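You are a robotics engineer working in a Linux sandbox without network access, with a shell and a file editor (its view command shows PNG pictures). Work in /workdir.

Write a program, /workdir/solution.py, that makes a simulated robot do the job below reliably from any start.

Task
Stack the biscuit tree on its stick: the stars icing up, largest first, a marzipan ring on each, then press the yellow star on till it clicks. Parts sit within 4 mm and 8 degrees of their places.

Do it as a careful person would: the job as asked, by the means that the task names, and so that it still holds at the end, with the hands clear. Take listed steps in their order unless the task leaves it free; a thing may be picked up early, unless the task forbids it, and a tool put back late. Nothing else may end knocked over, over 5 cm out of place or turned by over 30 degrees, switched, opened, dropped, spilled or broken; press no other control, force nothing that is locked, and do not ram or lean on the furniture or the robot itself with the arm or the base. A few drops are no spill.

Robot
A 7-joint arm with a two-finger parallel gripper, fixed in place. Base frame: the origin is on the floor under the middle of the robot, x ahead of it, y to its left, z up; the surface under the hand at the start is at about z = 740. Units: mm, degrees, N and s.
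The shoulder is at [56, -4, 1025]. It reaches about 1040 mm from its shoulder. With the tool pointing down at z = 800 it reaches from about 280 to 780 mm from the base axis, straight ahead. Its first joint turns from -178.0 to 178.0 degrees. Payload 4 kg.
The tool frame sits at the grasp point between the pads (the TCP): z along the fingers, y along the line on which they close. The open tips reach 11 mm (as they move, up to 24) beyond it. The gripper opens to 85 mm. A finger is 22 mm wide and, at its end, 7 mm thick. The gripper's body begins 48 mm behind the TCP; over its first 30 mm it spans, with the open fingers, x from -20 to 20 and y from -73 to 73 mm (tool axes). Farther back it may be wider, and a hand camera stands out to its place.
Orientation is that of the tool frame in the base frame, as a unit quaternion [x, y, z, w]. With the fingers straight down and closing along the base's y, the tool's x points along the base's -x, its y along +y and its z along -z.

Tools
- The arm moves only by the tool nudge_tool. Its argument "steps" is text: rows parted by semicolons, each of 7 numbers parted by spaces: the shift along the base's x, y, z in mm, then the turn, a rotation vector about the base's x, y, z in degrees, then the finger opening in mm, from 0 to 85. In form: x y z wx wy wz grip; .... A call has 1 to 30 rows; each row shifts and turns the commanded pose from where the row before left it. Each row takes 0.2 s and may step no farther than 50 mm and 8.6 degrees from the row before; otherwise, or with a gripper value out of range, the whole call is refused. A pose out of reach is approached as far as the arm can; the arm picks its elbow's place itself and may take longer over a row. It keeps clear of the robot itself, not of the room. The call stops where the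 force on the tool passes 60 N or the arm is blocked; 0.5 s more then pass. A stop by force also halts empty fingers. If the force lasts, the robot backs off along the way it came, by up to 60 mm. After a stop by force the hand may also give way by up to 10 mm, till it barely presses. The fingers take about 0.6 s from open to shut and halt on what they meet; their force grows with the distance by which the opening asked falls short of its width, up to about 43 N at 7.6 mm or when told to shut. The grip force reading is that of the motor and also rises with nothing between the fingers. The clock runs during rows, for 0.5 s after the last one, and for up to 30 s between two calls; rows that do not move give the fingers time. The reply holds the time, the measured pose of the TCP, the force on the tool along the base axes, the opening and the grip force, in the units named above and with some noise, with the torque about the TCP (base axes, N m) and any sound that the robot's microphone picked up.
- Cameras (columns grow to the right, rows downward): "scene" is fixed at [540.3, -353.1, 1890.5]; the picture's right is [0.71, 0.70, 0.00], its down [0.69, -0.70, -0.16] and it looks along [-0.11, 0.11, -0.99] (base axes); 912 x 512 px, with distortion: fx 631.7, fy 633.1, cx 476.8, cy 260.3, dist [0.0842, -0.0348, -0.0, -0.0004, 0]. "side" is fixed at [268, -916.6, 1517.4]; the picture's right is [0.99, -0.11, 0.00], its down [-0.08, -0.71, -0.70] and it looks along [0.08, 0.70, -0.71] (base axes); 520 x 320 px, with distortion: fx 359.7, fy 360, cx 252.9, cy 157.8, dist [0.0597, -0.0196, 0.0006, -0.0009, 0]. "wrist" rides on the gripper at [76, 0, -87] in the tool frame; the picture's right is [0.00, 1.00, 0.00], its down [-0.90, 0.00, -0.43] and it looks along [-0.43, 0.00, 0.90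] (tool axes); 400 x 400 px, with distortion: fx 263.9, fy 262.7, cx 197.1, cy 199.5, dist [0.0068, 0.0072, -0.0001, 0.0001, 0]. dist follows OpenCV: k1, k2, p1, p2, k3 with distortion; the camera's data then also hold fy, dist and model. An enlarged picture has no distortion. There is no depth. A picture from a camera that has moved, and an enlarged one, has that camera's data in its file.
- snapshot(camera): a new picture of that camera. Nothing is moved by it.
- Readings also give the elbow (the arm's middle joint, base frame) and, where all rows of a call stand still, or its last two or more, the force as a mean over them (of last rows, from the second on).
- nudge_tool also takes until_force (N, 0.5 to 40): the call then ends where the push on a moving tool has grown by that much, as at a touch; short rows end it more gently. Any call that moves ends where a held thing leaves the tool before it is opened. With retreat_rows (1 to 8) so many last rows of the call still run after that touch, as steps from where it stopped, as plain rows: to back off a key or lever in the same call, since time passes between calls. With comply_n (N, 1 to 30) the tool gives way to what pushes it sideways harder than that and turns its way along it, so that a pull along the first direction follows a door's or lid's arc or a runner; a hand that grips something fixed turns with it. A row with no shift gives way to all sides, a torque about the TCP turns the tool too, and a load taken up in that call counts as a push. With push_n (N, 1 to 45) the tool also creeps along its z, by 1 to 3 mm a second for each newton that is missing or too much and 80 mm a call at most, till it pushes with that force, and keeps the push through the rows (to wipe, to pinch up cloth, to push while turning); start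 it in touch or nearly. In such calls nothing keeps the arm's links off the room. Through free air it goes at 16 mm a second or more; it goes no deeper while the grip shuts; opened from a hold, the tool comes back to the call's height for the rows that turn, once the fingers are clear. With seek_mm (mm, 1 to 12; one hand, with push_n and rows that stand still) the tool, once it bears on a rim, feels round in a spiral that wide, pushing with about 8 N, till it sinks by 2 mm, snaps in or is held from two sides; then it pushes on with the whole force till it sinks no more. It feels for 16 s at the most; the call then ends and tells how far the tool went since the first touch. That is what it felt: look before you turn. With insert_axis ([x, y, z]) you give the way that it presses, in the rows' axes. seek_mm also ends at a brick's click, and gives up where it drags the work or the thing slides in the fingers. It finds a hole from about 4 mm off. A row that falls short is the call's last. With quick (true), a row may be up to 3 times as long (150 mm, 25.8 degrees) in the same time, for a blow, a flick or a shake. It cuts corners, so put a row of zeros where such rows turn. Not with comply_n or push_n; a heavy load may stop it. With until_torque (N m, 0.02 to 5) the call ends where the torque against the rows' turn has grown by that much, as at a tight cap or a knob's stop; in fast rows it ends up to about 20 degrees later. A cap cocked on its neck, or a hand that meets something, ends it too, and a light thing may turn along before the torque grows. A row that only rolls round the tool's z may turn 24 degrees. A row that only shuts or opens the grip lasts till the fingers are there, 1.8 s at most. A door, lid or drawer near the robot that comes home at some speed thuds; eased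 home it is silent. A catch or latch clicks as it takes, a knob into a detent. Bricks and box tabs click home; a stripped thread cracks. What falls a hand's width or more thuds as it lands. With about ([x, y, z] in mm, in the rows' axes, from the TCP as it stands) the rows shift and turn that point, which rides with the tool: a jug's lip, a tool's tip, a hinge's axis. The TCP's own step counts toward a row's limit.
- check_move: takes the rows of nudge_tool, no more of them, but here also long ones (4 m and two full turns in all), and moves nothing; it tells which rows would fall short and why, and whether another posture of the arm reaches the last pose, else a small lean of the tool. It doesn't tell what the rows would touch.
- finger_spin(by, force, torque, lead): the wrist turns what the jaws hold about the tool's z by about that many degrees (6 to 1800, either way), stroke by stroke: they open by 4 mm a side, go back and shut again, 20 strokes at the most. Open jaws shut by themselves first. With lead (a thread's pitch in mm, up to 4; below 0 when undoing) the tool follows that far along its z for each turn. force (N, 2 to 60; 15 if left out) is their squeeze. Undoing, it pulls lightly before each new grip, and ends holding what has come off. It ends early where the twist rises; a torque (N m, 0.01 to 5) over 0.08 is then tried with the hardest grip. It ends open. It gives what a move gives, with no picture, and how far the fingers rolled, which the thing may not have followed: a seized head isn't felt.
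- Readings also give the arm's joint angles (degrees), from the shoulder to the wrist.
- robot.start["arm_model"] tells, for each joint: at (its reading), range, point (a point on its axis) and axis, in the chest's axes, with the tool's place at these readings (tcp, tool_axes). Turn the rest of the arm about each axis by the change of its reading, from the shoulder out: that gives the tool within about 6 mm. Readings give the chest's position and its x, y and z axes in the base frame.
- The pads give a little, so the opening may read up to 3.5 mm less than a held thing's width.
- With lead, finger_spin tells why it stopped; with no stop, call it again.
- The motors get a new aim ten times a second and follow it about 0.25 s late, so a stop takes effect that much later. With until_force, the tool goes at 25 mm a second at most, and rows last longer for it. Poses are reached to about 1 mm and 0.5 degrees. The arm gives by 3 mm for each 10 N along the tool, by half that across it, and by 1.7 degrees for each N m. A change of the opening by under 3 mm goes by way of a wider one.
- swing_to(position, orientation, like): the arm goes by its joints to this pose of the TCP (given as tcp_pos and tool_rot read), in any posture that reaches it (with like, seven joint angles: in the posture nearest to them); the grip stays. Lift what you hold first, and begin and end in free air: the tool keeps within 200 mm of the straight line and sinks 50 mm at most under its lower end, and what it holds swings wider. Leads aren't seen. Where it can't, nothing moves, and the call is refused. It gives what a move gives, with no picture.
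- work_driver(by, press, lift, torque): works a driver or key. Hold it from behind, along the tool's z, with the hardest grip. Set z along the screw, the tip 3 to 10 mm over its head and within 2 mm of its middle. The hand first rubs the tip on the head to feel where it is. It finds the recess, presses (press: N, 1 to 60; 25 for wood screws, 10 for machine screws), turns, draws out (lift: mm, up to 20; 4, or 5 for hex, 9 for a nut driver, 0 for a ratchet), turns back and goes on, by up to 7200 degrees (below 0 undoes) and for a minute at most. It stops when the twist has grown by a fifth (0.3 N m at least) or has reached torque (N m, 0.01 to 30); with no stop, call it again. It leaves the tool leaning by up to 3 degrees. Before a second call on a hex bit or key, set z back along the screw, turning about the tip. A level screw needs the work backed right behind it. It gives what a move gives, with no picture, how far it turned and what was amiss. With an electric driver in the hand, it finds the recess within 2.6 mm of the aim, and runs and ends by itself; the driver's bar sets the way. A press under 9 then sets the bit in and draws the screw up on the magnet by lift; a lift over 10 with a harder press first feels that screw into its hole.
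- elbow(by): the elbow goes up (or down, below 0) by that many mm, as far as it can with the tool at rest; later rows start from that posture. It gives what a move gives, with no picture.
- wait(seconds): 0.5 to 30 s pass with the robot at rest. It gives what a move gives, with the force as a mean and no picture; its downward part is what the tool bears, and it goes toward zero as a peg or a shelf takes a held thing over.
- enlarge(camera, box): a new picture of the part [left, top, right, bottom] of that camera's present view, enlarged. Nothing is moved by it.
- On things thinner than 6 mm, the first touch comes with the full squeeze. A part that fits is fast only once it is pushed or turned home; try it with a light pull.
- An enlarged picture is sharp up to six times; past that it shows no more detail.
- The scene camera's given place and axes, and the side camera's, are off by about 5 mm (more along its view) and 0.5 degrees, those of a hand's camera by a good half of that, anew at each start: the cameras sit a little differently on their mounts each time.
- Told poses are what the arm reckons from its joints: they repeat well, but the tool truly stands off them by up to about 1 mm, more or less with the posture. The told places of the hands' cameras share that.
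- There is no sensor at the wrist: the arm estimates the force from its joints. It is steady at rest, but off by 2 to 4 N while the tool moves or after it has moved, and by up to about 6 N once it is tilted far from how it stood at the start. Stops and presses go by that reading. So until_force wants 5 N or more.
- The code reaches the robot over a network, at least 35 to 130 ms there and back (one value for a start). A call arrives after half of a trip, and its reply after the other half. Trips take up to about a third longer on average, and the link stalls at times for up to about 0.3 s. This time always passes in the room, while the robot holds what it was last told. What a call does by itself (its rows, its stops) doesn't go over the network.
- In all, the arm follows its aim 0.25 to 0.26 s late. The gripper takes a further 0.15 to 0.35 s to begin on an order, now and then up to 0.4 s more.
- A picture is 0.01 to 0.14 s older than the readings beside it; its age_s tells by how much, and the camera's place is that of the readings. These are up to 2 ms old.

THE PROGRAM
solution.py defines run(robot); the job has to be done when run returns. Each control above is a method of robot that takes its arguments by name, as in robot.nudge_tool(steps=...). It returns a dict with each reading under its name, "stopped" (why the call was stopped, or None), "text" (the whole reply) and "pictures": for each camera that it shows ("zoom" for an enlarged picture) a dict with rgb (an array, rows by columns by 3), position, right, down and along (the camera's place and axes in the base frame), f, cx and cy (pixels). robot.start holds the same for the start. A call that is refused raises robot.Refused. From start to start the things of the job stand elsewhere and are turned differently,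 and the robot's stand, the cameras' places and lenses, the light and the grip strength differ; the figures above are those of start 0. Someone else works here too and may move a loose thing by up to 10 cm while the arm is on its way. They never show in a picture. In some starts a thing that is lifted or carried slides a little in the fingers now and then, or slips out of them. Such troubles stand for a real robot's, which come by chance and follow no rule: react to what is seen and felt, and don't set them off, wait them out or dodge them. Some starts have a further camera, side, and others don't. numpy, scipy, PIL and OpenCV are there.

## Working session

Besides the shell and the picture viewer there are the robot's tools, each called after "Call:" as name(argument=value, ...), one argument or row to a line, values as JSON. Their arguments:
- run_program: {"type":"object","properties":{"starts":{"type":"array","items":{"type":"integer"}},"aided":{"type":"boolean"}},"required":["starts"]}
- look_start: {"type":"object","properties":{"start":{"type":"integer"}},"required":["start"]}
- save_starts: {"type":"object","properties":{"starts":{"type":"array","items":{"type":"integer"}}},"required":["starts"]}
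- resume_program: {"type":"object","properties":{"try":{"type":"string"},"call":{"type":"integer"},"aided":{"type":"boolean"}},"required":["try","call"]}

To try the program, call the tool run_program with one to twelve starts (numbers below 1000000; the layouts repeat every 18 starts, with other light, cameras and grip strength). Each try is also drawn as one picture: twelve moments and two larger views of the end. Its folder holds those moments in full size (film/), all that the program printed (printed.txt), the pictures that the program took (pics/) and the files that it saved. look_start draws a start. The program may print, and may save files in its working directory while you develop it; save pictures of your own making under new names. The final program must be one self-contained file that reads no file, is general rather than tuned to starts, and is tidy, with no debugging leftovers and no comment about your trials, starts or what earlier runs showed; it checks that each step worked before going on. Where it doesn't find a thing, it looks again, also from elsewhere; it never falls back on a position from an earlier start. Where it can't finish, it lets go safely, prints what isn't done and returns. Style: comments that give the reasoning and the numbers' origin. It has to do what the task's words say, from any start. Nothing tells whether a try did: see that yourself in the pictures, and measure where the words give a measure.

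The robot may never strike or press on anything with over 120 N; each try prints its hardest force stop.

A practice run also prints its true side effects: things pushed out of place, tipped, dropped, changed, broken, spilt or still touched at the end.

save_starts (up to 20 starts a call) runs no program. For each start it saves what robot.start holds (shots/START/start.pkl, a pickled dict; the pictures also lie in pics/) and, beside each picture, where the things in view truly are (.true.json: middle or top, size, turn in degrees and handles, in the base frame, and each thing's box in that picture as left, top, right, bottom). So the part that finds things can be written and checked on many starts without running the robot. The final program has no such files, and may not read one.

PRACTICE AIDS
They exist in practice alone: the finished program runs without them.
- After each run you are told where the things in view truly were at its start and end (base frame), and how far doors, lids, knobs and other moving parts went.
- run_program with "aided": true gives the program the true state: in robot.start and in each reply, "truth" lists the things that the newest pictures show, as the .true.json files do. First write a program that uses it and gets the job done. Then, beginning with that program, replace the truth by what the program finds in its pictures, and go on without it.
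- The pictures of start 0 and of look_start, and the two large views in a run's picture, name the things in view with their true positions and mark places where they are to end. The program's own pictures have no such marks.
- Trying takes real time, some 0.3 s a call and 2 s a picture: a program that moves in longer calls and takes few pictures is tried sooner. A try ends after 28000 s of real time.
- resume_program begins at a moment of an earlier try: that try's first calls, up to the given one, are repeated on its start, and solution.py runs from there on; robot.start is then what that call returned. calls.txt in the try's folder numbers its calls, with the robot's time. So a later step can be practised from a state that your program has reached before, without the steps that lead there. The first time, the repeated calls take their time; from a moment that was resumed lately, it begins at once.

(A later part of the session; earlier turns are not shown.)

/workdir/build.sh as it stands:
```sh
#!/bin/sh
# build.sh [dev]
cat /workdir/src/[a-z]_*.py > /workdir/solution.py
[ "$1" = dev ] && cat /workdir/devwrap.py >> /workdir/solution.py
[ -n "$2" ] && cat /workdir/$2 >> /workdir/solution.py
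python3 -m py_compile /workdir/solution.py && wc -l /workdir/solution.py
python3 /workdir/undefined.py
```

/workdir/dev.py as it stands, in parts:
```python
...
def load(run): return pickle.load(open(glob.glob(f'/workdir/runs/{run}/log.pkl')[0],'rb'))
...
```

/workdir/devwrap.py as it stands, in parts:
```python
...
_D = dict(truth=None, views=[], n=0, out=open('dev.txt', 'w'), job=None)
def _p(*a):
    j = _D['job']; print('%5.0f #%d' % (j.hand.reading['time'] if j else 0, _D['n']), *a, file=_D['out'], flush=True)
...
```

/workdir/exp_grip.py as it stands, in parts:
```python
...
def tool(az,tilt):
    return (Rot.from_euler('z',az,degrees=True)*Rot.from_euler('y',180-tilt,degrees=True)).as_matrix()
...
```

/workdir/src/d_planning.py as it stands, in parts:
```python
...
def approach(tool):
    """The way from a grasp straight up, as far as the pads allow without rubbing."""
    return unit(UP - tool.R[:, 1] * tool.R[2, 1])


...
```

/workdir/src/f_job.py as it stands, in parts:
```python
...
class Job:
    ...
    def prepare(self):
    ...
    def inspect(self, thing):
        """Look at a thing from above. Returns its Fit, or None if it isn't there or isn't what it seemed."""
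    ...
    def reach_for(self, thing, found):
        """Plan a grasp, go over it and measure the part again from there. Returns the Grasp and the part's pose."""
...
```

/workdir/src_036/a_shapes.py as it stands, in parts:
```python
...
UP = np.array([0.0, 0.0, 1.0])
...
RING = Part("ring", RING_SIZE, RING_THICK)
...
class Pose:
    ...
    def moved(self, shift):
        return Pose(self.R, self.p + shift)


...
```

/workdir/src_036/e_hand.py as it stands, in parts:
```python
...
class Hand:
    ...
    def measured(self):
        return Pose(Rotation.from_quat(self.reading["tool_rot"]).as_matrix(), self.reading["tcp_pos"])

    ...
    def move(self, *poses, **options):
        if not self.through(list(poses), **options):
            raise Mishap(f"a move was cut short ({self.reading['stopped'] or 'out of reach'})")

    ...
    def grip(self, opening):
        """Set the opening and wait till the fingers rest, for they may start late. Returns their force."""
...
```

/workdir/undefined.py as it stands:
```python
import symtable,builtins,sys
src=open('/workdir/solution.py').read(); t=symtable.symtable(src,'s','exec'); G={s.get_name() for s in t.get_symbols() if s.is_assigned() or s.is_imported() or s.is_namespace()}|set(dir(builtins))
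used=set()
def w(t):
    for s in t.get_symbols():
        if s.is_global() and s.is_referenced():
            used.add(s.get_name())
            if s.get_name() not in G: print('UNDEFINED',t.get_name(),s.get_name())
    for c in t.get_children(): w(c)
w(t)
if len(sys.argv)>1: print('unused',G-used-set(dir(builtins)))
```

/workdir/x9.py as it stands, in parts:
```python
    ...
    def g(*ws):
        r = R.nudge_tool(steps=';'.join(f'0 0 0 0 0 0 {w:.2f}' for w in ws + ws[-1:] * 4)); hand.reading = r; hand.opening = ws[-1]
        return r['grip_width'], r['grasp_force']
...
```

```bash
cd /workdir && cat src/d_planning.py
```

```text
# ---------------------------------------------------------------------------------------------- the arm
# From the arm's model. With its third joint at 0 the elbow is up and the other six follow from the pose.
SHOULDER = np.array([60.0, 0.0, 1024.8])
UPPER_ARM, FOREARM, HAND = 420.8, 314.3, 309.5
# The joints' ranges, less what keeps the arm off itself and out of its stretched-out postures.
JOINT_LOW = np.array([-165, -6, -1, 15, -125, 10, -171])
JOINT_HIGH = np.array([165, 110, 1, 133, 125, 112, 171])


def joints_for(tool):
    wrist = tool.p - HAND * tool.R[:, 2] - SHOULDER
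    span = np.clip(norm(wrist), UPPER_ARM - FOREARM + 1, UPPER_ARM + FOREARM - 0.01)
    elbow = np.degrees(np.arccos((span ** 2 - UPPER_ARM ** 2 - FOREARM ** 2) / (2 * UPPER_ARM * FOREARM)))
    shoulder = angle_between(UP, wrist) - np.degrees(np.arcsin(FOREARM * np.sin(np.radians(elbow)) / span))
    rest = (rz(bearing(wrist)) @ ry(shoulder + elbow)).T @ tool.R
    return np.array([bearing(wrist), shoulder, 0, elbow, -bearing(rest[:, 2]), angle_between(UP, rest[:, 2]),
                     bearing(rest[2])])


def tool_at(q):
    upper = rz(q[0]) @ ry(q[1])
    fore = upper @ ry(q[3])
    R = fore @ rz(-q[4]) @ ry(q[5]) @ rz(180 - q[6])
    return Pose(R, SHOULDER + UPPER_ARM * upper[:, 2] + FOREARM * fore[:, 2] + HAND * R[:, 2])


def strain(*tools):
    """A cost that is 0 for easy postures, 3 at the edge of a joint's range, and endless beyond it."""
    q = np.array([joints_for(tool) for tool in tools])
    slack = np.delete(np.minimum(q - JOINT_LOW, JOINT_HIGH - q).min(0), 2)
    return np.inf if slack.min() < 0 or np.ptp(q[:, 6]) > 120 else 3 * np.exp(-slack / 8).sum()


def drawn_in(tool):
    """The pose, brought nearer to the base where the arm is too short or its wrist can't bend enough for it."""
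    for _ in range(30):
        q = joints_for(tool)
        if q[3] > JOINT_LOW[3] and (q[5] < JOINT_HIGH[5] or q[3] > 60):
            break
        tool = tool.moved(rz(q[0]) @ [-8, 0, 0])
    return tool


def travel(q, other):
    return np.abs(q - other).max() / 180


def leaning(azimuth, lean):
    """The fingers point down and, by the lean, towards the azimuth. A positive lean lowers the camera."""
    return rz(azimuth) @ ry(180 - lean)


def looking_at(point, R, distance, right=0.0, down=0.0):
    """The tool's pose that has a point so far ahead of the camera, and by these shares of that off its axis."""
    return Pose(R, point - R @ (CAMERA_P + distance * CAMERA_R @ [right, down, 1]))


def arm_pieces(tool, elbow, opening=FULL_OPEN):
    """The whole arm, roughly: links of 55 mm radius, and the hand."""
    joints = [SHOULDER - 280 * UP, SHOULDER, np.array(elbow), tool([0, 0, -HAND])]
    links = [np.vstack([ball(a, 55), ball(b, 55)]) for a, b in zip(joints, joints[1:])]
    return links + [tool(piece) for piece in finger_pieces(opening) + body_pieces()]


def filled(piece, spacing):
    """The corners of a convex piece, and points about so far apart along all lines between them."""
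    points = np.vstack([np.linspace(a, b, int(norm(b - a) / spacing) + 2) for a, b in combinations(piece, 2)])
    return np.vstack([piece, points[np.unique(np.round(points / spacing), axis=0, return_index=True)[1]]])


@lru_cache(None)
def hand_solids(opening):
    """Each piece of the hand as points in the tool frame, with the gap that it is to keep to what lies under it."""
    pads, fingers = pad_pieces(opening), finger_pieces(opening)[2:]
    return [(filled(piece, spacing), gap) for pieces, spacing, gap in ((pads, 6, 0), (fingers, 10, 3), (body_pieces(), 18, 8))
            for piece in pieces]


def hand_points(opening):
    solids = hand_solids(round(opening))
    return np.vstack([points for points, _ in solids]), np.concatenate([[gap] * len(points) for points, gap in solids])


# ---------------------------------------------------------------------------------------------- the room
class Room:
    """What is known to be on the counter. Nothing overhangs, so it is a height for every place."""

    def __init__(self):
        self.tip = None                          # the stick's
        self.boards, self.things, self.clutter = [], [], np.zeros((0, 3))
        self.stacked, self.missing = 0, None     # how many parts are on, and one that is being searched for

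    def stand(self):
        return self.tip - STICK_TOP * UP

    def bare(self):
        """How much of the stick is still free."""
        return STICK_TOP - BASE_HEIGHT - sum(part.height for part in TREE[:min(self.stacked, len(TREE) - 1)])

    def seat(self, part):
        """Where the middle of the next part is to be."""
        return self.tip + UP * (part.height / 2 - (STICK_TOP - TOPPER_SEAT if part == TOPPER else self.bare()))

    def tiers(self):
        """The radius and the top of the stand's base and of each part on it."""
        tiers = [(BASE_RADIUS, COUNTER + BASE_HEIGHT)]
        for part in TREE[:self.stacked]:
            tiers.append((part.size / 2, tiers[-1][1] + part.height))
        return tiers

    def floors(self, view, p):
        """The levels on which a thing that is seen towards p may lie. One that was dropped may be on the tree."""
        tiers = [top for radius, top in self.tiers()[::-1]
                 if radius > RING_SIZE / 2 and norm((view.on_level(view.project(p), top) - self.tip)[:2]) < radius]
        return tiers + [COUNTER + BOARD[2] * (off_boards(self.boards, p) < 0)]

    def posts(self, without):
        """Upright cylinders as x, y, radius and top. Clutter is taken to be as tall as a candle."""
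        posts = [[*self.tip[:2], *tier] for tier in [(2 * STICK_RADIUS, self.tip[2])] + self.tiers()]
        posts += [[*thing.p[:2], thing.part.size / 2, thing.top] for thing in self.things
                  if thing is not without and thing.strength > 0.55]
        return np.array(posts + [[*p[:2], 18, COUNTER + 100] for p in self.clutter])

    def overlaps(self, points, margins, without=None, tree=True):
        """For each margin, how far the points are under the top of anything that is within it sideways."""
        posts = self.posts(without)[0 if tree else 2 + self.stacked:]
        middle = points[:, :2].mean(0)
        posts = posts[norm(posts[:, :2] - middle) - posts[:, 2] < norm(points[:, :2] - middle).max() + max(margins)]
        gaps = np.c_[norm(points[:, None, :2] - posts[:, :2]) - posts[:, 2], off_boards(self.boards, points)]
        under = np.r_[posts[:, 3], COUNTER + BOARD[2]] - points[:, 2:]
        return np.array([under[gaps < margin].max(initial=COUNTER - points[:, 2].min()) for margin in margins])

    def risk(self, tool, opening, without=None, tree=True):
        """A cost for coming near to anything: over 30 where the hand may touch, 0 with 20 mm to spare."""
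        local, gap = hand_points(opening)
        points = tool(local) - gap[:, None] * UP
        points = points[points[:, 2] < max(self.tip[2], points[:, 2].min()) + 1]
        return ramp(self.overlaps(points, (-4, 0, 2.5, 5, 10, 20), without, tree), 0.3, 3) @ [60, 40, 20, 4, 1.5, 0.5]

    def route(self, start, goal, opening, held=np.zeros((0, 3))):
        """Poses from start to goal. The joints turn evenly, and the hand rises to pass everything by 30 mm."""
        q, to = joints_for(start), joints_for(goal)
        count = 4 + int(max(norm(goal.p - start.p) / 20, np.abs(to - q).max() / 5))
        path = [start] + [tool_at(q + (to - q) * share) for share in np.linspace(0, 1, count)[1:-1]] + [goal]
        if len(held):
            # A part is carried low and raised beside the stand: should it slip, it falls neither far nor on the tree.
            low, high = sorted((start.p[2], goal.p[2]))
            near = [norm((tool(held) - self.tip)[:, :2]).min() < BASE_RADIUS for tool in path]
            path = [Pose(tool.R, [*tool.p[:2], high if over else low]) for tool, over in zip(path, near)]
        points = np.vstack([hand_points(opening)[0], held])
        apart = np.maximum(np.abs(np.subtract.outer(range(count), range(count))) - 1, 0)
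        for _ in range(3):
            # The tallest part may have been moved to anywhere since it was seen.
            lift = np.array([max(self.overlaps(tool(points), [30])[0] + 14,
                                 COUNTER + BOARD[2] + TOPPER_HEIGHT + 6 - tool(points)[:, 2].min()) for tool in path])
            heights = (np.where(lift > 0, lift + [tool.p[2] for tool in path], 0) - 15 * apart).max(1)
            raised = [tool.moved(max(0, z - tool.p[2]) * UP) for tool, z in zip(path, heights)]
            path = [drawn_in(tool) for tool in raised]
            if path == raised:
                break
        return path + [goal]

    def hide_before(self, view, thing):
        """Blank out of a slanting view what stands between the camera and a thing."""
        for x, y, radius, top in self.posts(thing):
            post = lathe([(radius, thing.p[2] - thing.part.height / 2), (radius, top)], 12) + [x, y, 0]
            apart = [x, y] - thing.p[:2]
            if top > thing.p[2] and norm(apart) > radius + 8 and view.depth(post).min() > 10 \
                    and unit(apart) @ unit((view.camera.p - thing.p)[:2]) > 0.5:
                view.hide([post])
        for board in self.boards:
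            nearer = thing.p + unit(view.camera.p - thing.p)
            if thing.part.size / 4 < off_boards([board], nearer) < off_boards([board], thing.p) \
                    and (thing.part.kind != "star" or thing.top < COUNTER + BOARD[2]):
                view.hide([board(block(*np.outer(BOARD[:2] / 2 + 1.5, (1, -1)), 0, BOARD[2]))])

    def follow_stand(self, view, least):
        """The stand is loose too. Follow it where a picture shows that it has moved by so much at least."""
        grid = level_grid(self.stand() + BASE_HEIGHT * UP, 180, 4)
        beyond = norm((grid - self.tip)[..., :2]) > BASE_RADIUS + 6
        far = top_down(view, view.colour("red"), grid)[beyond].sum() * 16 > 200
        found = fit(view, BASE_SHAPE, Pose(p=self.stand()), spread([60, 60, 0.1], 0.1), 110 * far, slack=8)
        shift = (found.pose.p - self.stand()) * [1, 1, 0]
        seen = found.match * view.shows(view.project(found.pose(BASE_SHAPE[0][1][0]))).mean()
        if seen > 0.35 and norm(shift) > least / seen:
            self.tip = self.tip + shift

    def free_places(self, near):
        """Places on the counter or a board, among the parts and within easy reach, the roomiest first."""
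        grid = level_grid(self.stand(), 300, 20).reshape(-1, 3)
        posts, edge = self.posts(None), off_boards(self.boards, grid)
        room = np.minimum((norm(grid[:, None, :2] - posts[:, :2]) - posts[:, 2]).min(1), np.abs(edge))
        # Only what lies between the stand and the boards is sure to be counter.
        known = np.vstack([self.stand() + lathe([(160, 0)], 8)]
                          + [board(block(*np.outer(BOARD[:2] / 2, (1, -1)), 0)) for board in self.boards])
        score = np.minimum(np.minimum(room, -off_outline(known[:, :2], grid[:, :2])), 110)
        score -= np.abs(norm(grid[:, :2]) - 580) / 6 + norm(grid - near) / 20
        return (grid + np.outer(edge < 0, BOARD[2] * UP))[np.argsort(-score)]

    def note(self, view):
        """Bring the list of things up to date with a wide picture."""
        self.follow_stand(view, 8)
        tree = view.project(self.tip - np.linspace(self.bare(), STICK_TOP, 30)[:, None] * UP)
        for seen in sightings(view, self.boards, self.missing):
            # What shows of the stacked parts is not loose. Only a missing part is looked for close to them.
            keep_off = 14 if self.missing and seen.part.kind == self.missing.kind else 32
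            if self.stacked and norm(tree - view.project(seen.p)).min() < keep_off * view.scale(self.seat(RING)):
                continue
            if seen.part not in STARS and (norm((self.clutter - seen.p)[:, :2]) < 30).any():
                seen.strength /= 4
            same = [thing for thing in self.things if norm(thing.p[:2] - seen.p[:2]) < 10 + seen.part.size / 2
                    and (thing.part.kind, thing.part.overturned) == (seen.part.kind, seen.part.overturned)]
            if not same:
                self.things.append(seen)
                continue
            thing = min(same, key=lambda thing: norm(thing.p - seen.p))
            if not thing.checked or norm(thing.p[:2] - seen.p[:2]) > 12:
                thing.part, thing.p, thing.top, thing.checked = seen.part, seen.p, seen.top, False
                thing.strength = max(thing.strength, seen.strength)
        self.things = [thing for thing in self.things if not is_gone(view, thing)]


def is_gone(view, thing):
    """Whether a picture shows a thing's place from above, with next to nothing of its colour there."""
    grid = level_grid(thing.p, 20, 2)
    uv = view.project(grid)
    if not view.shows(uv).all() or unit(view.camera.p - thing.p)[2] < 0.75:
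        return False
    return sample(view.colour(shape_of(thing.part)[0][0]), uv).sum() * 4 < 60


# ---------------------------------------------------------------------------------------------- grasps
Grasp = namedtuple("Grasp", "hold width cost")   # hold: the tool's pose in the part's frame
FINGER_ROOM = 11.0                               # the fingers come and go so much wider than the part


def grasp_at(corner, azimuth, lean, width, cost):
    """The grasp that has the pads' lowest corners on either side of this point of the part."""
    R = leaning(azimuth, lean)
    return Grasp(Pose(R, np.array(corner) - R @ [np.sign(lean) * PAD_HALF, 0, tip_reach(width)]), width, cost)


def star_grasps(size):
    notch, tip = star_flank(size)
    shoulder = rz(30)[:2, :2] @ tip
    flare = 30 + bearing(tip - notch)
    for lean in (-55, -45, -30, -15, 10, 15, 20, 25, 30, 35, 40, 45, 55, 65, 75):
        # Over two neighbouring points, turned so that one pad lies flat on a flank: that keeps a large star level.
        # The pads cover both points' shoulders, and stay back from the next points, which stand square to them.
        slope = np.radians(lean % 90)
        front = min(2 * PAD_HALF * np.cos(slope), 9 / np.tan(slope))
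        best = np.interp(lean % 90, [25, 45, 65], [2, -3, -9])
        back = max(best, front + 0.12 * size + 6.5 - shoulder[0])
        # At other leans than 10 to 25 degrees the pads have too little of a heavy star's flanks.
        weak = np.interp(size, [78, 108], [0, 14]) * ramp(abs(lean - 15), 8, 15)
        for azimuth in (31 + flare, 29 - flare) if back * np.tan(slope) < 1.6 else ():
            corner = rz(30) @ [-shoulder[0], 0, -4] - rz(azimuth)[:, 0] * back
            yield grasp_at(corner, azimuth, lean, 2 * shoulder[1] * np.cos(np.radians(flare)),
                           min(abs(lean - 20) / 8, 3) + (back - best) / 2 + (size < 70) + weak)
        # A small star fits between the fingers from point to point, and so hangs by its middle.
        if size + FINGER_ROOM < FULL_OPEN:
            yield grasp_at([0, (lean % 90 - 45) / 8, -4], 90, lean, size, abs(lean - 25) / 25)


def ring_grasps():
    for lean in (-90, -75, -60, -50, -30, 10, 20, 30, 34, 38, 42, 46, 60, 75):
        ahead = np.sign(lean) * np.interp(abs(lean), [10, 38, 60, 90], [-5, 0, -0.5, 8])
        yield grasp_at([ahead, 0, -4.8], 0, lean, RING_SIZE, abs(lean - 28) / 25)
    # Pads that stay back from the middle hold less of the ring, but reach one that stands on its rim.
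    yield grasp_at([-5, 0, -7], 0, 46, RING_SIZE, 5)


def topper_grasps():
    """By its faces, above the socket; or else, as when it has fallen over, from side to side or end to end."""
    for lean in (-40, -20, 0, 15, 25, 40):
        corner = [np.interp(lean, [-40, -15, 0, 15, 40], [3, 9, 0, -9, -3]), 0, -6]
        yield grasp_at(corner, 0, lean, TOPPER_PLATE, abs(lean - 15) / 25)
    for lean in (-70, -55, -45, -35, -20, 0, 20, 35, 45, 55, 70):
        for azimuth in (0, 90, 180, 270):
            level, width = (0, TOPPER_HEIGHT) if azimuth % 180 else (9.3, TOPPER_SIZE)
            grasp = grasp_at(rz(azimuth) @ [(lean - 45 * np.sign(lean)) / 6, 0, -2], azimuth, lean, width, 9)
            hold = Pose(rz(90) @ ry(90), level * UP) @ grasp.hold
            yield Grasp(hold, width, grasp.cost + 3 * hold.R[2, 2])


@lru_cache(None)
def grasps_of(part):
    """The ways to hold a part, and the turns that map the part onto itself."""
    if part.kind == "star":
        return list(star_grasps(part.size)), [rz(60 * i) for i in range(6)]
    if part == RING:
        return list(ring_grasps()), [rx(flip) @ rz(yaw) for flip in (0, 180) for yaw in range(0, 360, 6)]
    return list(topper_grasps()), [rz(0), rz(180)]


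def stick_room(hold, width, length):
    """The gap between the hand and a stick that reaches so far up through the held part's middle."""
    gaps = [50.0]
    for points, _ in hand_solids(round(width)):
        points = hold(points).astype(np.float32)
        beside = points[points[:, 2] < length + 4, :2]
        if len(beside):
            gaps.append(-cv2.pointPolygonTest(cv2.convexHull(beside), (0, 0), True))
    return min(gaps) - STICK_RADIUS


def can_seat(room, part, hold, width, spare=0.0):
    """Whether a part that is held like this can go down the stick, to within 5 mm of its seat, with so much to spare."""
    if part.kind == "star" and unit(hold(CAMERA_P))[2] < 0.1:
        return False                             # seen edge-on, a star can't be measured in the fingers
    return (part == TOPPER or stick_room(hold, width, room.bare() - part.height / 2) > 2.5 + spare) \
        and overhang(part, hold, width) < 5 - spare


def overhang(part, hold, width):
    """How far the fingers reach below a part that they hold level."""
    return max(0.0, -part.height / 2 - hold(np.vstack(pad_pieces(width)))[:, 2].min())


def placings(room, hold, width, low, high):
    """The ways to lower a part from high to low: (cost, yaw, joint angles at the top)."""
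    options = []
    for yaw in range(0, 360, 15):
        tools = [Pose(rz(yaw), p) @ hold for p in (low, high)]
        cost = strain(*tools)
        if cost < np.inf:
            cost += room.risk(tools[0], min(width + FINGER_ROOM, FULL_OPEN), tree=norm((low - room.tip)[:2]) > 20)
            options.append((cost, yaw, joints_for(tools[1])))
    return [option for option in options if option[0] < 20]


def approach(tool):
    """The way from a grasp straight up, as far as the pads allow without rubbing."""
    return unit(UP - tool.R[:, 1] * tool.R[2, 1])


def plan_grasp(room, thing, pose):
    """The best Grasp for a part that lies in this pose, and the pose turned to suit it; None without any."""
    part, options = thing.part, []
    grasps, symmetries = grasps_of(part)
    for grasp in grasps:
        ways = placings(room, grasp.hold, grasp.width, room.seat(part), room.tip + 50 * UP)
        # A hold that won't do for the stick still serves to lay the part where it is easier to take.
        if part.overturned:
            detour = np.interp(angle_between(grasp.hold.R[:, 2], -UP), [39, 40, 55], [25, 10, 0])   # leaning, it can turn it
        elif ways and can_seat(room, part, grasp.hold, grasp.width, spare=1):
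            gap = stick_room(grasp.hold, grasp.width, room.bare())
            detour = np.interp(gap, [3, 7, 12], [6, 2, 0]) * (part != TOPPER)
        else:
            detour = 25
        for symmetry in symmetries:
            turned = pose @ Pose(symmetry)
            tool = turned @ grasp.hold
            if tool.R[2, 2] < -0.55:
                q = joints_for(tool)
                onward = min((cost + travel(q, to) for cost, _, to in ways), default=0)
                cost = grasp.cost + detour + onward + strain(tool, tool.moved(110 * UP)) + 4 * abs(tool.R[2, 1])
                cost += 6 * sum(norm(turn_of(tool.R @ R.T)) < 20 for R in thing.tried)
                options.append((cost, grasp, turned))
    best, least = None, 70
    for cost, grasp, turned in sorted(options, key=lambda option: option[0]):
        if cost >= least:
            break
        cost += room.risk(turned @ grasp.hold, grasp.width + FINGER_ROOM, thing)
        if cost < least:
            best, least = (grasp._replace(cost=cost), turned), cost
    return best
```

```bash
cd /workdir && python3 rq.py '03[2367]_*' | head -40; grep -n -B3 -A4 "g 21.7 36.7" runs/037_start109/dev.txt | cut -c1-260; grep -n -B3 -A4 "g 22.8 14.0" runs/037_start113/dev.txt | cut -c1-260; head -20 runs/037_start113/calls.txt | cut -c1-200
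```

```text
349
032_start33 30.0 34 0 34.8 22.9/0.1L 22.9/0.0
032_start35 26.1 38 0 34.9 22.4/0.7L 22.4/1.1
032_start35 26.1 38 0 34.9 22.4/0.8L 22.7/0.6
033_start36 16.3 38 1 34.6 22.4/7.2 23.1/2.3L 22.8/2.0 22.8/2.6
033_start46 25.2 34 1 35.2 22.0/29.6 22.0/1.3L 22.0/1.0
033_start52 15.9 46 0 35.6 22.0/18.4 23.2/1.8L 23.2/2.0 23.2/2.4
033_start52 15.9 34 1 36.9 23.2/1.6L 22.8/3.4 22.8/3.4
033_start52 15.9 75 0 34.8 23.2/7.2 23.6/1.2L 23.2/3.0
036_start106 23.5 30 0 34.8 22.8/1.1L 22.8/1.3 22.8/1.4
036_start39 18.4 10 0 34.7 22.1/18.7 23.2/1.9 23.2/1.6 23.2/1.3
036_start47 17.4 30 0 34.7 22.4/20.3 23.2/2.2L 23.2/2.1 23.2/2.7
036_start47 17.4 20 0 35.6 23.5/0.9L 23.5/1.3
036_start47 17.4 20 1 35.6 22.7/8.3 23.2/2.5L 23.2/2.5 23.2/2.5
036_start47 17.4 -50 2 35.6 22.1/9.3 22.4/1.9L 22.4/1.5
037_start109 32.5 -30 1 35.3 21.7/36.7 23.4/0.0L 22.0/0.0 22.0/0.0
037_start109 32.5 42 0 34.6 22.4/0.1L 22.4/0.2
037_start110 34.1 30 0 35.6 22.1/0.1L 22.1/0.1
037_start110 34.1 30 0 35.6 24.1/5.2 24.1/3.9 24.1/4.2
037_start111 22.6 38 1 35.2 23.1/3.6L 23.1/3.3 23.1/2.9
037_start112 16.8 38 0 34.9 23.0/2.8L 23.0/2.2 23.0/1.8
037_start113 25.5 38 0 35.7 22.8/14.0 25.5/0.1L 22.8/0.0 22.8/0.1
037_start113 25.5 30 0 35.7 22.8/0.0L 22.8/0.0
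037_start116 16.8 30 0 34.3 22.4/19.0 23.1/0.9L 23.1/1.0
0 20 84 width [22.7 22.8 23.2 23.6 23.8] force [0.   0.83 1.5  2.3  2.6 ]
20 25 50 width [22.1 22.8 23.2 23.5 23.7] force [0.1 0.8 1.7 2.8 3.2]
25 30 75 width [22.4 22.7 23.1 23.6 25.5] force [0.   0.5  1.8  3.16 3.9 ]
30 40 44 width [22.1 22.8 23.1 23.2 24.1] force [0.1  0.93 2.6  3.37 4.9 ]

0 20 try 0 22.7 n18: 0.0 0.8 1.1 1.3 1.7 | 23.0 n11: 0.1 0.7 1.0 1.3 2.2 | 23.3 n42: 0.8 1.3 1.6 2.1 2.6 | 23.7 n13: 1.2 1.8 2.2 2.3 2.6
0 20 try 1 22.3 n6: 1.2 1.3 1.4 1.6 1.7 | 22.7 n12: 1.2 1.3 1.4 1.8 3.4 | 23.0 n7: 1.0 1.1 1.5 2.0 2.3 | 23.3 n1: 2.5 2.5 2.5 2.5 2.5
20 26 try 0 22.0 n1: 0.1 0.1 0.1 0.1 0.1 | 22.7 n16: 0.0 0.8 1.1 1.3 2.1 | 23.0 n6: 0.6 1.2 1.5 2.5 2.9 | 23.3 n34: 0.8 1.7 2.2 2.7 3.5 | 23.7 n6: 2.3 2.5 2.7 2.7 2.7 | 25.3 n1: 0.1 0.1 0.1 0.1 0.1
20 26 try 1 22.0 n4: 0.1 0.1 0.2 0.6 1.3 | 22.3 n3: 1.9 2.0 2.1 2.1 2.1 | 22.7 n5: 1.3 1.3 1.8 1.8 2.6 | 23.0 n3: 1.7 1.9 2.0 2.6 3.3
26 40 try 0 22.0 n1: 0.1 0.1 0.1 0.1 0.1 | 22.3 n5: 0.0 0.0 0.2 1.1 2.1 | 22.7 n21: 0.1 0.5 0.9 1.3 2.6 | 23.0 n33: 0.0 1.2 1.9 2.8 3.8 | 23.3 n36: 1.2 1.9 2.5 3.2 4.9 | 23.7 n8: 1.2 2.3 2.6 2.8 3.2 | 24.0 n1: 3.9 3.9 3.9 3.9 3.9
26 40 try 1 22.0 n2: 0.1 0.4 0.8 1.1 1.4 | 22.3 n17: 0.0 1.8 2.0 2.3 3.2 | 22.7 n9: 0.5 1.5 2.4 2.7 2.9 | 23.0 n1: 3.0 3.0 3.0 3.0 3.0 | 23.3 n1: 0.0 0.0 0.0 0.0 0.0
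291-  297 #207    . nudge [718.9, 30.2, 766.9] F [1.5, 3.5, 1.4] g 23.1 0.9 [-28  63 -39  80  19  29  45] 
292-  298 #208    . nudge [718.9, 30.2, 767.0] F [1.8, 3.4, 1.3] g 35.3 0.0 [-28  63 -39  80  19  29  45] 
293-  299 #209    . nudge [718.9, 30.2, 767.0] F [1.9, 2.9, 0.8] g 35.3 0.0 [-28  63 -39  80  19  29  45] 
294:  300 #210    . nudge [718.9, 30.2, 767.0] F [0.7, 2.8, 1.7] g 21.7 36.7 [-28  63 -39  80  19  29  45] 
295-  301 #211    . nudge [719.0, 30.2, 767.2] F [1.1, 3.4, 1.0] g 23.4 0.0 [-28  63 -39  80  19  29  45] !! stopped in row 1: the held thing left the tool; the commanded pose is now the measured one
296-  302 #212    . nudge [719.0, 30.2, 767.2] F [2.4, 3.2, 1.4] g 22.0 0.0 [-28  63 -39  80  19  29  45] 
297-  304 #213    . nudge [719.0, 30.2, 767.2] F [1.9, 2.8, 1.7] g 22.0 0.0 [-28  63 -39  80  19  29  45] 
298-  305 #214    . nudge [719.0, 30.2, 767.2] F [1.5, 2.8, 1.5] g 34.6 0.2 [-28  63 -39  80  19  29  45] 
285-  276 #205    . nudge [706.4, -305.6, 811.2] F [0.3, 0.9, -1.4] g 35.7 0.1 [-11  72  -3  37  42  77  76] 
286-  277 #206    . nudge [706.4, -305.6, 811.2] F [0.1, 1.1, -1.3] g 35.7 0.0 [-11  72  -3  37  42  77  76] 
287-  278 #207    . nudge [706.9, -305.5, 767.1] F [0.4, 0.0, -0.1] g 35.7 0.0 [-11  74  -3  39  42  72  73] 
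288:  280 #208    . nudge [706.9, -306.0, 767.1] F [1.0, -0.1, -0.1] g 22.8 14.0 [-11  74  -3  39  42  72  73] 
289-  282 #209    . nudge [706.9, -306.0, 767.1] F [0.7, -0.2, -0.3] g 25.5 0.1 [-11  74  -3  39  42  72  73] !! stopped in row 1: the held thing left the tool; the commanded pose is now the measured one
290-  283 #210    . nudge [706.9, -306.0, 767.1] F [0.9, -0.1, -0.2] g 22.8 0.0 [-11  74  -3  39  42  72  73] 
291-  284 #211    . nudge [706.9, -306.0, 767.1] F [1.0, 0.0, -0.3] g 22.8 0.1 [-11  74  -3  39  42  72  73] 
292-  284 #212    . nudge [706.9, -306.0, 767.1] F [0.8, 0.1, -0.3] g 35.0 0.0 [-11  74  -3  39  42  72  73] 
1 1.6 s nudge_tool
2 2.3 s nudge_tool
3 3.9 s nudge_tool
4 4.6 s nudge_tool
5 4.7 s snapshot
6 13.4 s swing_to
7 13.4 s snapshot
8 13.5 s enlarge
9 15.9 s swing_to
10 16.0 s snapshot
11 22.6 s nudge_tool
12 22.7 s enlarge
13 25.3 s nudge_tool
14 25.4 s enlarge
15 27.7 s nudge_tool
16 27.8 s enlarge
17 31.7 s nudge_tool
18 31.7 s enlarge
19 35.7 s nudge_tool
20 35.7 s enlarge
```

```bash
cd /workdir && python3 - <<'E'
import pickle,glob
for f in sorted(glob.glob('runs/039_*/g.pkl')):
    s,res=pickle.load(open(f,'rb')); print(f,round(s,1))
    line=''
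    for v,t,w,w0,w1,F in res:
        if t==0 and line: print('   ',line); line=''
        line+='%s[%.1f>%.1f]=%.1f/%.1f  '%(v,w0,w-1.6,w1,F)
    print('   ',line)
E
ls runs | tail -12; cat runs/039_start109/printed.txt | tail
```

```text
runs/039_start109/g.pkl 40.4
    fine[28.7>22.5]=23.1/1.3  two[24.1>21.5]=22.8/4.9  s13[34.3>21.2]=22.4/7.8  s3.2[24.1>20.8]=22.4/8.3  
    s6.5[29.0>22.5]=23.1/3.4  r4[34.6>21.5]=19.2/0.0  
    s50[72.4>22.5]=23.1/3.0  fine[27.3>21.5]=19.6/27.8  
    two[25.2>22.5]=23.1/2.3  s13[34.6>21.5]=21.7/0.1  
    s3.2[25.9>22.5]=23.1/0.9  s6.5[28.0>21.5]=22.4/4.8  r4[33.2>20.8]=22.4/6.6  s50[71.8>20.8]=22.0/8.8  
    fine[28.3>22.5]=23.1/1.5  two[24.1>21.5]=22.4/3.6  s13[33.9>20.8]=20.6/0.0  
    s3.2[25.9>22.5]=23.1/0.5  s6.5[28.3>21.5]=22.8/4.7  r4[34.3>21.2]=22.4/5.1  s50[70.7>20.8]=22.4/6.2  
runs/039_start110/g.pkl 42.4
    s50[72.8>22.5]=23.2/3.1  fine[28.0>21.6]=23.2/5.0  two[24.1>21.6]=22.7/6.9  s13[34.4>21.1]=22.7/8.7  
    s3.2[25.5>22.5]=23.2/0.6  s6.5[28.0>21.6]=22.4/5.2  r4[33.3>20.8]=22.1/9.3  
    s50[73.1>22.5]=23.2/0.8  fine[28.0>21.6]=22.7/3.0  two[23.5>21.1]=34.4/0.0  
    s13[35.6>22.5]=23.2/1.1  s3.2[24.9>21.6]=19.6/27.8  
    s6.5[28.3>22.5]=23.5/2.7  r4[35.3>21.9]=22.1/0.1  
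    s50[72.8>22.5]=22.7/1.9  fine[27.7>21.1]=21.3/0.0  
    two[25.2>22.5]=23.2/2.0  s13[35.3>21.6]=21.6/0.1  
runs/039_start19/g.pkl 38.4
    two[24.7>22.5]=23.1/1.0  s13[34.3>21.5]=22.9/4.6  s3.2[24.4>21.3]=22.9/4.6  s6.5[27.6>21.3]=22.9/3.4  
    r4[35.6>22.5]=22.9/0.1  
    s50[72.8>22.5]=23.7/2.5  fine[28.3>22.1]=23.1/4.7  two[23.9>21.5]=22.9/6.3  s13[34.3>21.3]=23.1/5.1  
    s3.2[25.2>22.5]=23.1/2.4  s6.5[28.1>21.5]=23.1/3.3  r4[34.8>21.5]=22.9/2.8  s50[71.2>21.3]=22.9/6.0  
    fine[28.1>22.5]=23.1/0.0  
    two[24.4>22.5]=23.1/1.8  s13[34.3>21.5]=22.9/5.0  s3.2[24.7>21.3]=23.1/4.5  s6.5[27.6>21.5]=23.1/4.2  
    r4[34.8>22.5]=23.1/1.0  s50[72.0>21.5]=22.9/4.9  fine[27.6>21.3]=22.9/4.0  two[23.7>21.3]=22.9/3.2  
runs/039_start23/g.pkl 43.9
    s50[72.8>22.5]=23.2/2.7  fine[28.1>21.6]=22.8/5.2  two[23.6>21.2]=22.8/7.3  s13[34.4>21.2]=22.8/4.7  
    s3.2[25.2>22.5]=23.2/2.3  s6.5[28.1>21.6]=22.8/3.7  r4[33.5>21.2]=22.8/6.3  s50[71.6>21.2]=22.8/4.9  
    fine[28.4>22.5]=22.8/0.6  two[24.0>21.2]=22.4/4.5  s13[34.0>20.8]=22.4/4.4  s3.2[24.0>20.8]=22.4/3.5  
    s6.5[29.1>22.5]=23.2/3.0  r4[34.8>21.6]=22.8/4.1  s50[71.2>21.2]=22.8/7.2  fine[27.2>21.2]=22.4/6.6  
    two[24.8>22.5]=23.2/1.9  s13[34.0>21.6]=22.8/5.5  s3.2[24.0>21.2]=22.8/6.1  s6.5[27.6>21.2]=22.8/4.7  
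    r4[35.2>22.5]=22.4/0.0  
    s50[73.2>22.5]=23.2/3.3  fine[28.1>21.6]=22.8/4.0  two[23.6>21.2]=22.8/5.8  s13[34.4>21.2]=22.8/5.3  
037_start112
037_start113
037_start114
037_start115
037_start116
037_start117
037_start118
038_start110
039_start109
039_start110
039_start19
039_start23
stacked 13 real 205 cpu 19
```

```bash
cd /workdir && cat > x10.py <<'E'
def _run(R):
    job = Job(R); job.prepare(); hand = job.hand; job.room.stacked = 13
    rings = [t for t in job.room.things if t.part == RING]; res = []
    rng = np.random.default_rng(int(hand.strength * 100))
    def g(w, dz=0.0):
        r = R.r.nudge_tool(steps=f'0 0 {dz} 0 0 0 {w:.2f}'); hand.reading = r; hand.opening = w
        return r['time'], r['grip_width'], r['grasp_force'], 'left' in r['text']
    for n, thing in enumerate(rings):
        try:
            found = job.inspect(thing); thing.awkward = True
            if not found: continue
            grasp, pose = job.reach_for(thing, found); tool = pose @ grasp.hold
            hand.grip(35); hand.move(tool.moved(25 * approach(tool)), tool, step=12, until_force=8)
        except Mishap: continue
        _D['views'][:] = _D['views'][-1:]
        for trial in range(30):
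            s = rng.choice([4.5, 6.5, 9, 13]); a = rng.choice([22.7, 22.2, 21.6]); m = rng.choice([0, 0.6])
            g(35); g(a + s); w0 = g(a + s, m)
            seq = [g(a, -m), g(a), g(a)]
            res.append((n, trial, s, a, m, w0, seq)); _p('RES', *res[-1])
            if seq[-1][2] < 0.4 and seq[-1][1] < 22.6 or seq[-1][1] < 21.5:
                g(35); g(35); g(19); res.append((n, 'after', g(19))); break
        hand.grip(36); hand.aim = hand.measured(); hand.move(tool.moved(40 * UP))
    _pk.dump((hand.strength, res), open('g.pkl', 'wb')); _D['views'].clear()
E
./build.sh dev x10.py
```

```text
1908 /workdir/solution.py
```

Call:
run_program(
  starts=[109,110,19,23,47],
  aided=true,
)

```text
start 109: the program ran to its end; ended at 413 s after 322 calls; force stops 0; side effects: tree ring0 broken; tree ring4 broken; picture: runs/040_start109/film.png
truly, at the start (base frame, mm): tree stand middle [593.0, -301.0, 834.0], turned 47.0 degrees; star biscuit middle [776.0, -356.0, 745.0], turned 24.0 degrees; marzipan ring middle [722.0, 33.0, 746.0], turned 5.0 degrees; star biscuit middle [307.0, -520.0, 745.0], turned -49.0 degrees; marzipan ring middle [714.0, -231.0, 764.0], turned -81.0 degrees; star biscuit middle [573.0, -486.0, 760.0], turned -111.0 degrees; marzipan ring middle [478.0, -259.0, 746.0], turned 175.0 degrees; star biscuit middle [841.0, -113.0, 763.0], turned 140.0 degrees; marzipan ring middle [520.0, -218.0, 746.0], turned -92.0 degrees; star biscuit middle [364.0, -320.0, 763.0], turned 134.0 degrees; marzipan ring middle [259.0, -441.0, 746.0], turned 72.0 degrees; star biscuit middle [824.0, 28.0, 745.0], turned 2.0 degrees; marzipan ring middle [418.0, -171.0, 746.0], turned -101.0 degrees; star biscuit middle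 [863.0, -222.0, 745.0], turned 155.0 degrees; marzipan ring middle [392.0, -581.0, 746.0], turned -68.0 degrees; sugar star middle [433.0, -226.0, 763.0], turned 45.0 degrees
truly, at the end (base frame, mm): tree stand middle [593.0, -301.0, 834.0], turned 47.0 degrees; star biscuit middle [776.0, -356.0, 745.0], turned 24.0 degrees; marzipan ring middle [723.0, 33.0, 746.0], turned 8.0 degrees; star biscuit middle [307.0, -520.0, 745.0], turned -49.0 degrees; marzipan ring middle [714.0, -231.0, 764.0], turned -80.0 degrees; star biscuit middle [573.0, -486.0, 760.0], turned -111.0 degrees; marzipan ring middle [478.0, -259.0, 746.0], turned 175.0 degrees; star biscuit middle [841.0, -113.0, 763.0], turned 140.0 degrees; marzipan ring middle [520.0, -218.0, 746.0], turned -93.0 degrees; star biscuit middle [364.0, -320.0, 763.0], turned 134.0 degrees; marzipan ring middle [259.0, -441.0, 746.0], turned 71.0 degrees; star biscuit middle [824.0, 28.0, 745.0], turned 2.0 degrees; marzipan ring middle [418.0, -171.0, 746.0], turned -102.0 degrees; star biscuit middle [863.0, -222.0, 745.0], turned 155.0 degrees; marzipan ring middle [393.0, -580.0, 746.0], turned -67.0 degrees; sugar star middle [433.0, -226.0, 763.0], turned 45.0 degrees
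stacked 13 real 331 cpu 17

start 110: the program ran to its end; ended at 611 s after 533 calls; force stops 0; side effects: tree ring0 broken; tree ring3 broken; tree ring4 broken; tree ring6 broken; picture: runs/040_start110/film.png
truly, at the start (base frame, mm): tree stand middle [610.0, -116.0, 834.0], turned -129.0 degrees; star biscuit middle [802.0, -183.0, 745.0], turned 92.0 degrees; marzipan ring middle [821.0, 20.0, 764.0], turned 115.0 degrees; star biscuit middle [379.0, -416.0, 763.0], turned 47.0 degrees; marzipan ring middle [488.0, -6.0, 746.0], turned 19.0 degrees; star biscuit middle [580.0, -495.0, 756.0], turned -66.0 degrees; marzipan ring middle [534.0, 59.0, 746.0], turned -48.0 degrees; star biscuit middle [899.0, 82.0, 762.0], turned -58.0 degrees; marzipan ring middle [454.0, -164.0, 746.0], turned -9.0 degrees; star biscuit middle [420.0, -519.0, 761.0], turned -66.0 degrees; marzipan ring middle [511.0, -301.0, 764.0], turned 117.0 degrees; star biscuit middle [893.0, -55.0, 763.0], turned -89.0 degrees; marzipan ring middle [470.0, -79.0, 746.0], turned 164.0 degrees; star biscuit middle [768.0, -24.0, 763.0], turned -77.0 degrees; marzipan ring middle [341.0, -268.0, 764.0], turned -119.0 degrees; sugar star middle [220.0, -257.0, 763.0], turned 118.0 degrees
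truly, at the end (base frame, mm): tree stand middle [610.0, -116.0, 834.0], turned -129.0 degrees; star biscuit middle [802.0, -183.0, 745.0], turned 92.0 degrees; marzipan ring middle [821.0, 20.0, 764.0], turned 114.0 degrees; star biscuit middle [379.0, -416.0, 763.0], turned 47.0 degrees; marzipan ring middle [488.0, -6.0, 746.0], turned 20.0 degrees; star biscuit middle [580.0, -495.0, 756.0], turned -66.0 degrees; marzipan ring middle [534.0, 58.0, 746.0], turned -51.0 degrees; star biscuit middle [899.0, 82.0, 762.0], turned -58.0 degrees; marzipan ring middle [455.0, -164.0, 746.0], turned -9.0 degrees; star biscuit middle [420.0, -519.0, 760.0], turned -66.0 degrees; marzipan ring middle [511.0, -301.0, 764.0], turned 117.0 degrees; star biscuit middle [893.0, -55.0, 763.0], turned -89.0 degrees; marzipan ring middle [471.0, -79.0, 746.0], turned 166.0 degrees; star biscuit middle [768.0, -24.0, 763.0], turned -77.0 degrees; marzipan ring middle [342.0, -267.0, 764.0], turned -122.0 degrees; sugar star middle [220.0, -257.0, 763.0], turned 118.0 degrees
stacked 13 real 543 cpu 19

start 19: the program ran to its end; ended at 659 s after 582 calls; force stops 0; side effects: tree ring0 broken; tree ring4 broken; picture: runs/040_start19/film.png
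truly, at the start (base frame, mm): tree stand middle [593.0, -301.0, 834.0], turned 47.0 degrees; star biscuit middle [776.0, -356.0, 745.0], turned 24.0 degrees; marzipan ring middle [722.0, 33.0, 746.0], turned 5.0 degrees; star biscuit middle [307.0, -520.0, 745.0], turned -49.0 degrees; marzipan ring middle [714.0, -231.0, 764.0], turned -81.0 degrees; star biscuit middle [573.0, -486.0, 760.0], turned -111.0 degrees; marzipan ring middle [478.0, -259.0, 746.0], turned 175.0 degrees; star biscuit middle [841.0, -113.0, 763.0], turned 140.0 degrees; marzipan ring middle [520.0, -218.0, 746.0], turned -92.0 degrees; star biscuit middle [364.0, -320.0, 763.0], turned 134.0 degrees; marzipan ring middle [259.0, -441.0, 746.0], turned 72.0 degrees; star biscuit middle [824.0, 28.0, 745.0], turned 2.0 degrees; marzipan ring middle [418.0, -171.0, 746.0], turned -101.0 degrees; star biscuit middle [863.0, -222.0, 745.0], turned 155.0 degrees; marzipan ring middle [392.0, -581.0, 746.0], turned -68.0 degrees; sugar star middle [433.0, -226.0, 763.0], turned 45.0 degrees
truly, at the end (base frame, mm): tree stand middle [593.0, -301.0, 834.0], turned 47.0 degrees; star biscuit middle [776.0, -356.0, 745.0], turned 24.0 degrees; marzipan ring middle [722.0, 33.0, 746.0], turned 9.0 degrees; star biscuit middle [307.0, -520.0, 745.0], turned -49.0 degrees; marzipan ring middle [714.0, -231.0, 764.0], turned -80.0 degrees; star biscuit middle [573.0, -486.0, 760.0], turned -111.0 degrees; marzipan ring middle [479.0, -259.0, 746.0], turned 176.0 degrees; star biscuit middle [841.0, -113.0, 763.0], turned 140.0 degrees; marzipan ring middle [521.0, -219.0, 746.0], turned -96.0 degrees; star biscuit middle [364.0, -320.0, 763.0], turned 134.0 degrees; marzipan ring middle [258.0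, -441.0, 746.0], turned 71.0 degrees; star biscuit middle [824.0, 28.0, 745.0], turned 2.0 degrees; marzipan ring middle [418.0, -170.0, 746.0], turned -99.0 degrees; star biscuit middle [863.0, -222.0, 745.0], turned 155.0 degrees; marzipan ring middle [392.0, -580.0, 746.0], turned -68.0 degrees; sugar star middle [433.0, -226.0, 763.0], turned 45.0 degrees
stacked 13 real 571 cpu 22

start 23: the program ran to its end; ended at 771 s after 688 calls; force stops 0; side effects: tree ring0 broken; tree ring1 broken; tree ring2 broken; tree ring3 broken; tree ring4 broken; tree ring6 broken; picture: runs/040_start23/film.png
truly, at the start (base frame, mm): tree stand middle [635.0, -173.0, 834.0], turned -135.0 degrees; star biscuit middle [921.0, -72.0, 759.0], turned 41.0 degrees; marzipan ring middle [554.0, 45.0, 746.0], turned 97.0 degrees; star biscuit middle [296.0, -383.0, 745.0], turned -42.0 degrees; marzipan ring middle [698.0, 161.0, 746.0], turned 178.0 degrees; star biscuit middle [606.0, -412.0, 763.0], turned -32.0 degrees; marzipan ring middle [754.0, 176.0, 764.0], turned 21.0 degrees; star biscuit middle [873.0, 139.0, 745.0], turned 153.0 degrees; marzipan ring middle [544.0, -97.0, 746.0], turned -63.0 degrees; star biscuit middle [513.0, -522.0, 755.0], turned -111.0 degrees; marzipan ring middle [706.0, -311.0, 746.0], turned 130.0 degrees; star biscuit middle [798.0, 77.0, 763.0], turned 70.0 degrees; marzipan ring middle [408.0, -293.0, 764.0], turned -33.0 degrees; star biscuit middle [592.0, 3.0, 754.0], turned -45.0 degrees; marzipan ring middle [451.0, -313.0, 764.0], turned 9.0 degrees; sugar star middle [292.0, -230.0, 763.0], turned -106.0 degrees
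truly, at the end (base frame, mm): tree stand middle [635.0, -173.0, 834.0], turned -135.0 degrees; star biscuit middle [921.0, -72.0, 759.0], turned 41.0 degrees; marzipan ring middle [555.0, 45.0, 746.0], turned 99.0 degrees; star biscuit middle [296.0, -383.0, 745.0], turned -42.0 degrees; marzipan ring middle [698.0, 161.0, 746.0], turned 178.0 degrees; star biscuit middle [606.0, -412.0, 763.0], turned -32.0 degrees; marzipan ring middle [755.0, 176.0, 764.0], turned 21.0 degrees; star biscuit middle [873.0, 139.0, 745.0], turned 153.0 degrees; marzipan ring middle [544.0, -97.0, 746.0], turned -65.0 degrees; star biscuit middle [515.0, -524.0, 745.0], turned -114.0 degrees; marzipan ring middle [705.0, -311.0, 746.0], turned 133.0 degrees; star biscuit middle [798.0, 77.0, 763.0], turned 69.0 degrees; marzipan ring middle [408.0, -293.0, 764.0], turned -32.0 degrees; star biscuit middle [592.0, 3.0, 754.0], turned -45.0 degrees; marzipan ring middle [450.0, -312.0, 764.0], turned 12.0 degrees; sugar star middle [292.0, -230.0, 763.0], turned -106.0 degrees
stacked 13 real 702 cpu 20

start 47: the program ran to its end; ended at 1263 s after 1169 calls; force stops 0; side effects: none; picture: runs/040_start47/film.png
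truly, at the start (base frame, mm): tree stand middle [579.0, -183.0, 834.0], turned -132.0 degrees; star biscuit middle [488.0, -40.0, 745.0], turned -50.0 degrees; marzipan ring middle [685.0, 37.0, 764.0], turned 123.0 degrees; star biscuit middle [213.0, -394.0, 755.0], turned 135.0 degrees; marzipan ring middle [987.0, -5.0, 746.0], turned -11.0 degrees; star biscuit middle [504.0, -399.0, 763.0], turned 141.0 degrees; marzipan ring middle [379.0, -88.0, 746.0], turned 64.0 degrees; star biscuit middle [870.0, -53.0, 763.0], turned -44.0 degrees; marzipan ring middle [290.0, -220.0, 764.0], turned -139.0 degrees; star biscuit middle [303.0, -468.0, 759.0], turned 124.0 degrees; marzipan ring middle [419.0, -487.0, 746.0], turned -82.0 degrees; star biscuit middle [773.0, 138.0, 755.0], turned -103.0 degrees; marzipan ring middle [368.0, -201.0, 764.0], turned -81.0 degrees; star biscuit middle [441.0, -150.0, 745.0], turned -57.0 degrees; marzipan ring middle [182.0, -267.0, 746.0], turned -67.0 degrees; sugar star middle [361.0, -416.0, 781.0], turned -79.0 degrees
truly, at the end (base frame, mm): tree stand middle [579.0, -183.0, 834.0], turned -132.0 degrees; star biscuit middle [488.0, -40.0, 745.0], turned -50.0 degrees; marzipan ring middle [686.0, 37.0, 764.0], turned 116.0 degrees; star biscuit middle [212.0, -394.0, 755.0], turned 135.0 degrees; marzipan ring middle [987.0, -5.0, 746.0], turned -11.0 degrees; star biscuit middle [504.0, -399.0, 763.0], turned 141.0 degrees; marzipan ring middle [379.0, -87.0, 746.0], turned 62.0 degrees; star biscuit middle [870.0, -53.0, 763.0], turned -44.0 degrees; marzipan ring middle [289.0, -220.0, 764.0], turned -140.0 degrees; star biscuit middle [302.0, -469.0, 758.0], turned 125.0 degrees; marzipan ring middle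 [419.0, -488.0, 746.0], turned -82.0 degrees; star biscuit middle [774.0, 140.0, 755.0], turned -103.0 degrees; marzipan ring middle [368.0, -201.0, 764.0], turned -83.0 degrees; star biscuit middle [441.0, -150.0, 745.0], turned -57.0 degrees; marzipan ring middle [182.0, -266.0, 746.0], turned -66.0 degrees; sugar star middle [361.0, -416.0, 781.0], turned -79.0 degrees
stacked 13 real 1154 cpu 21
```

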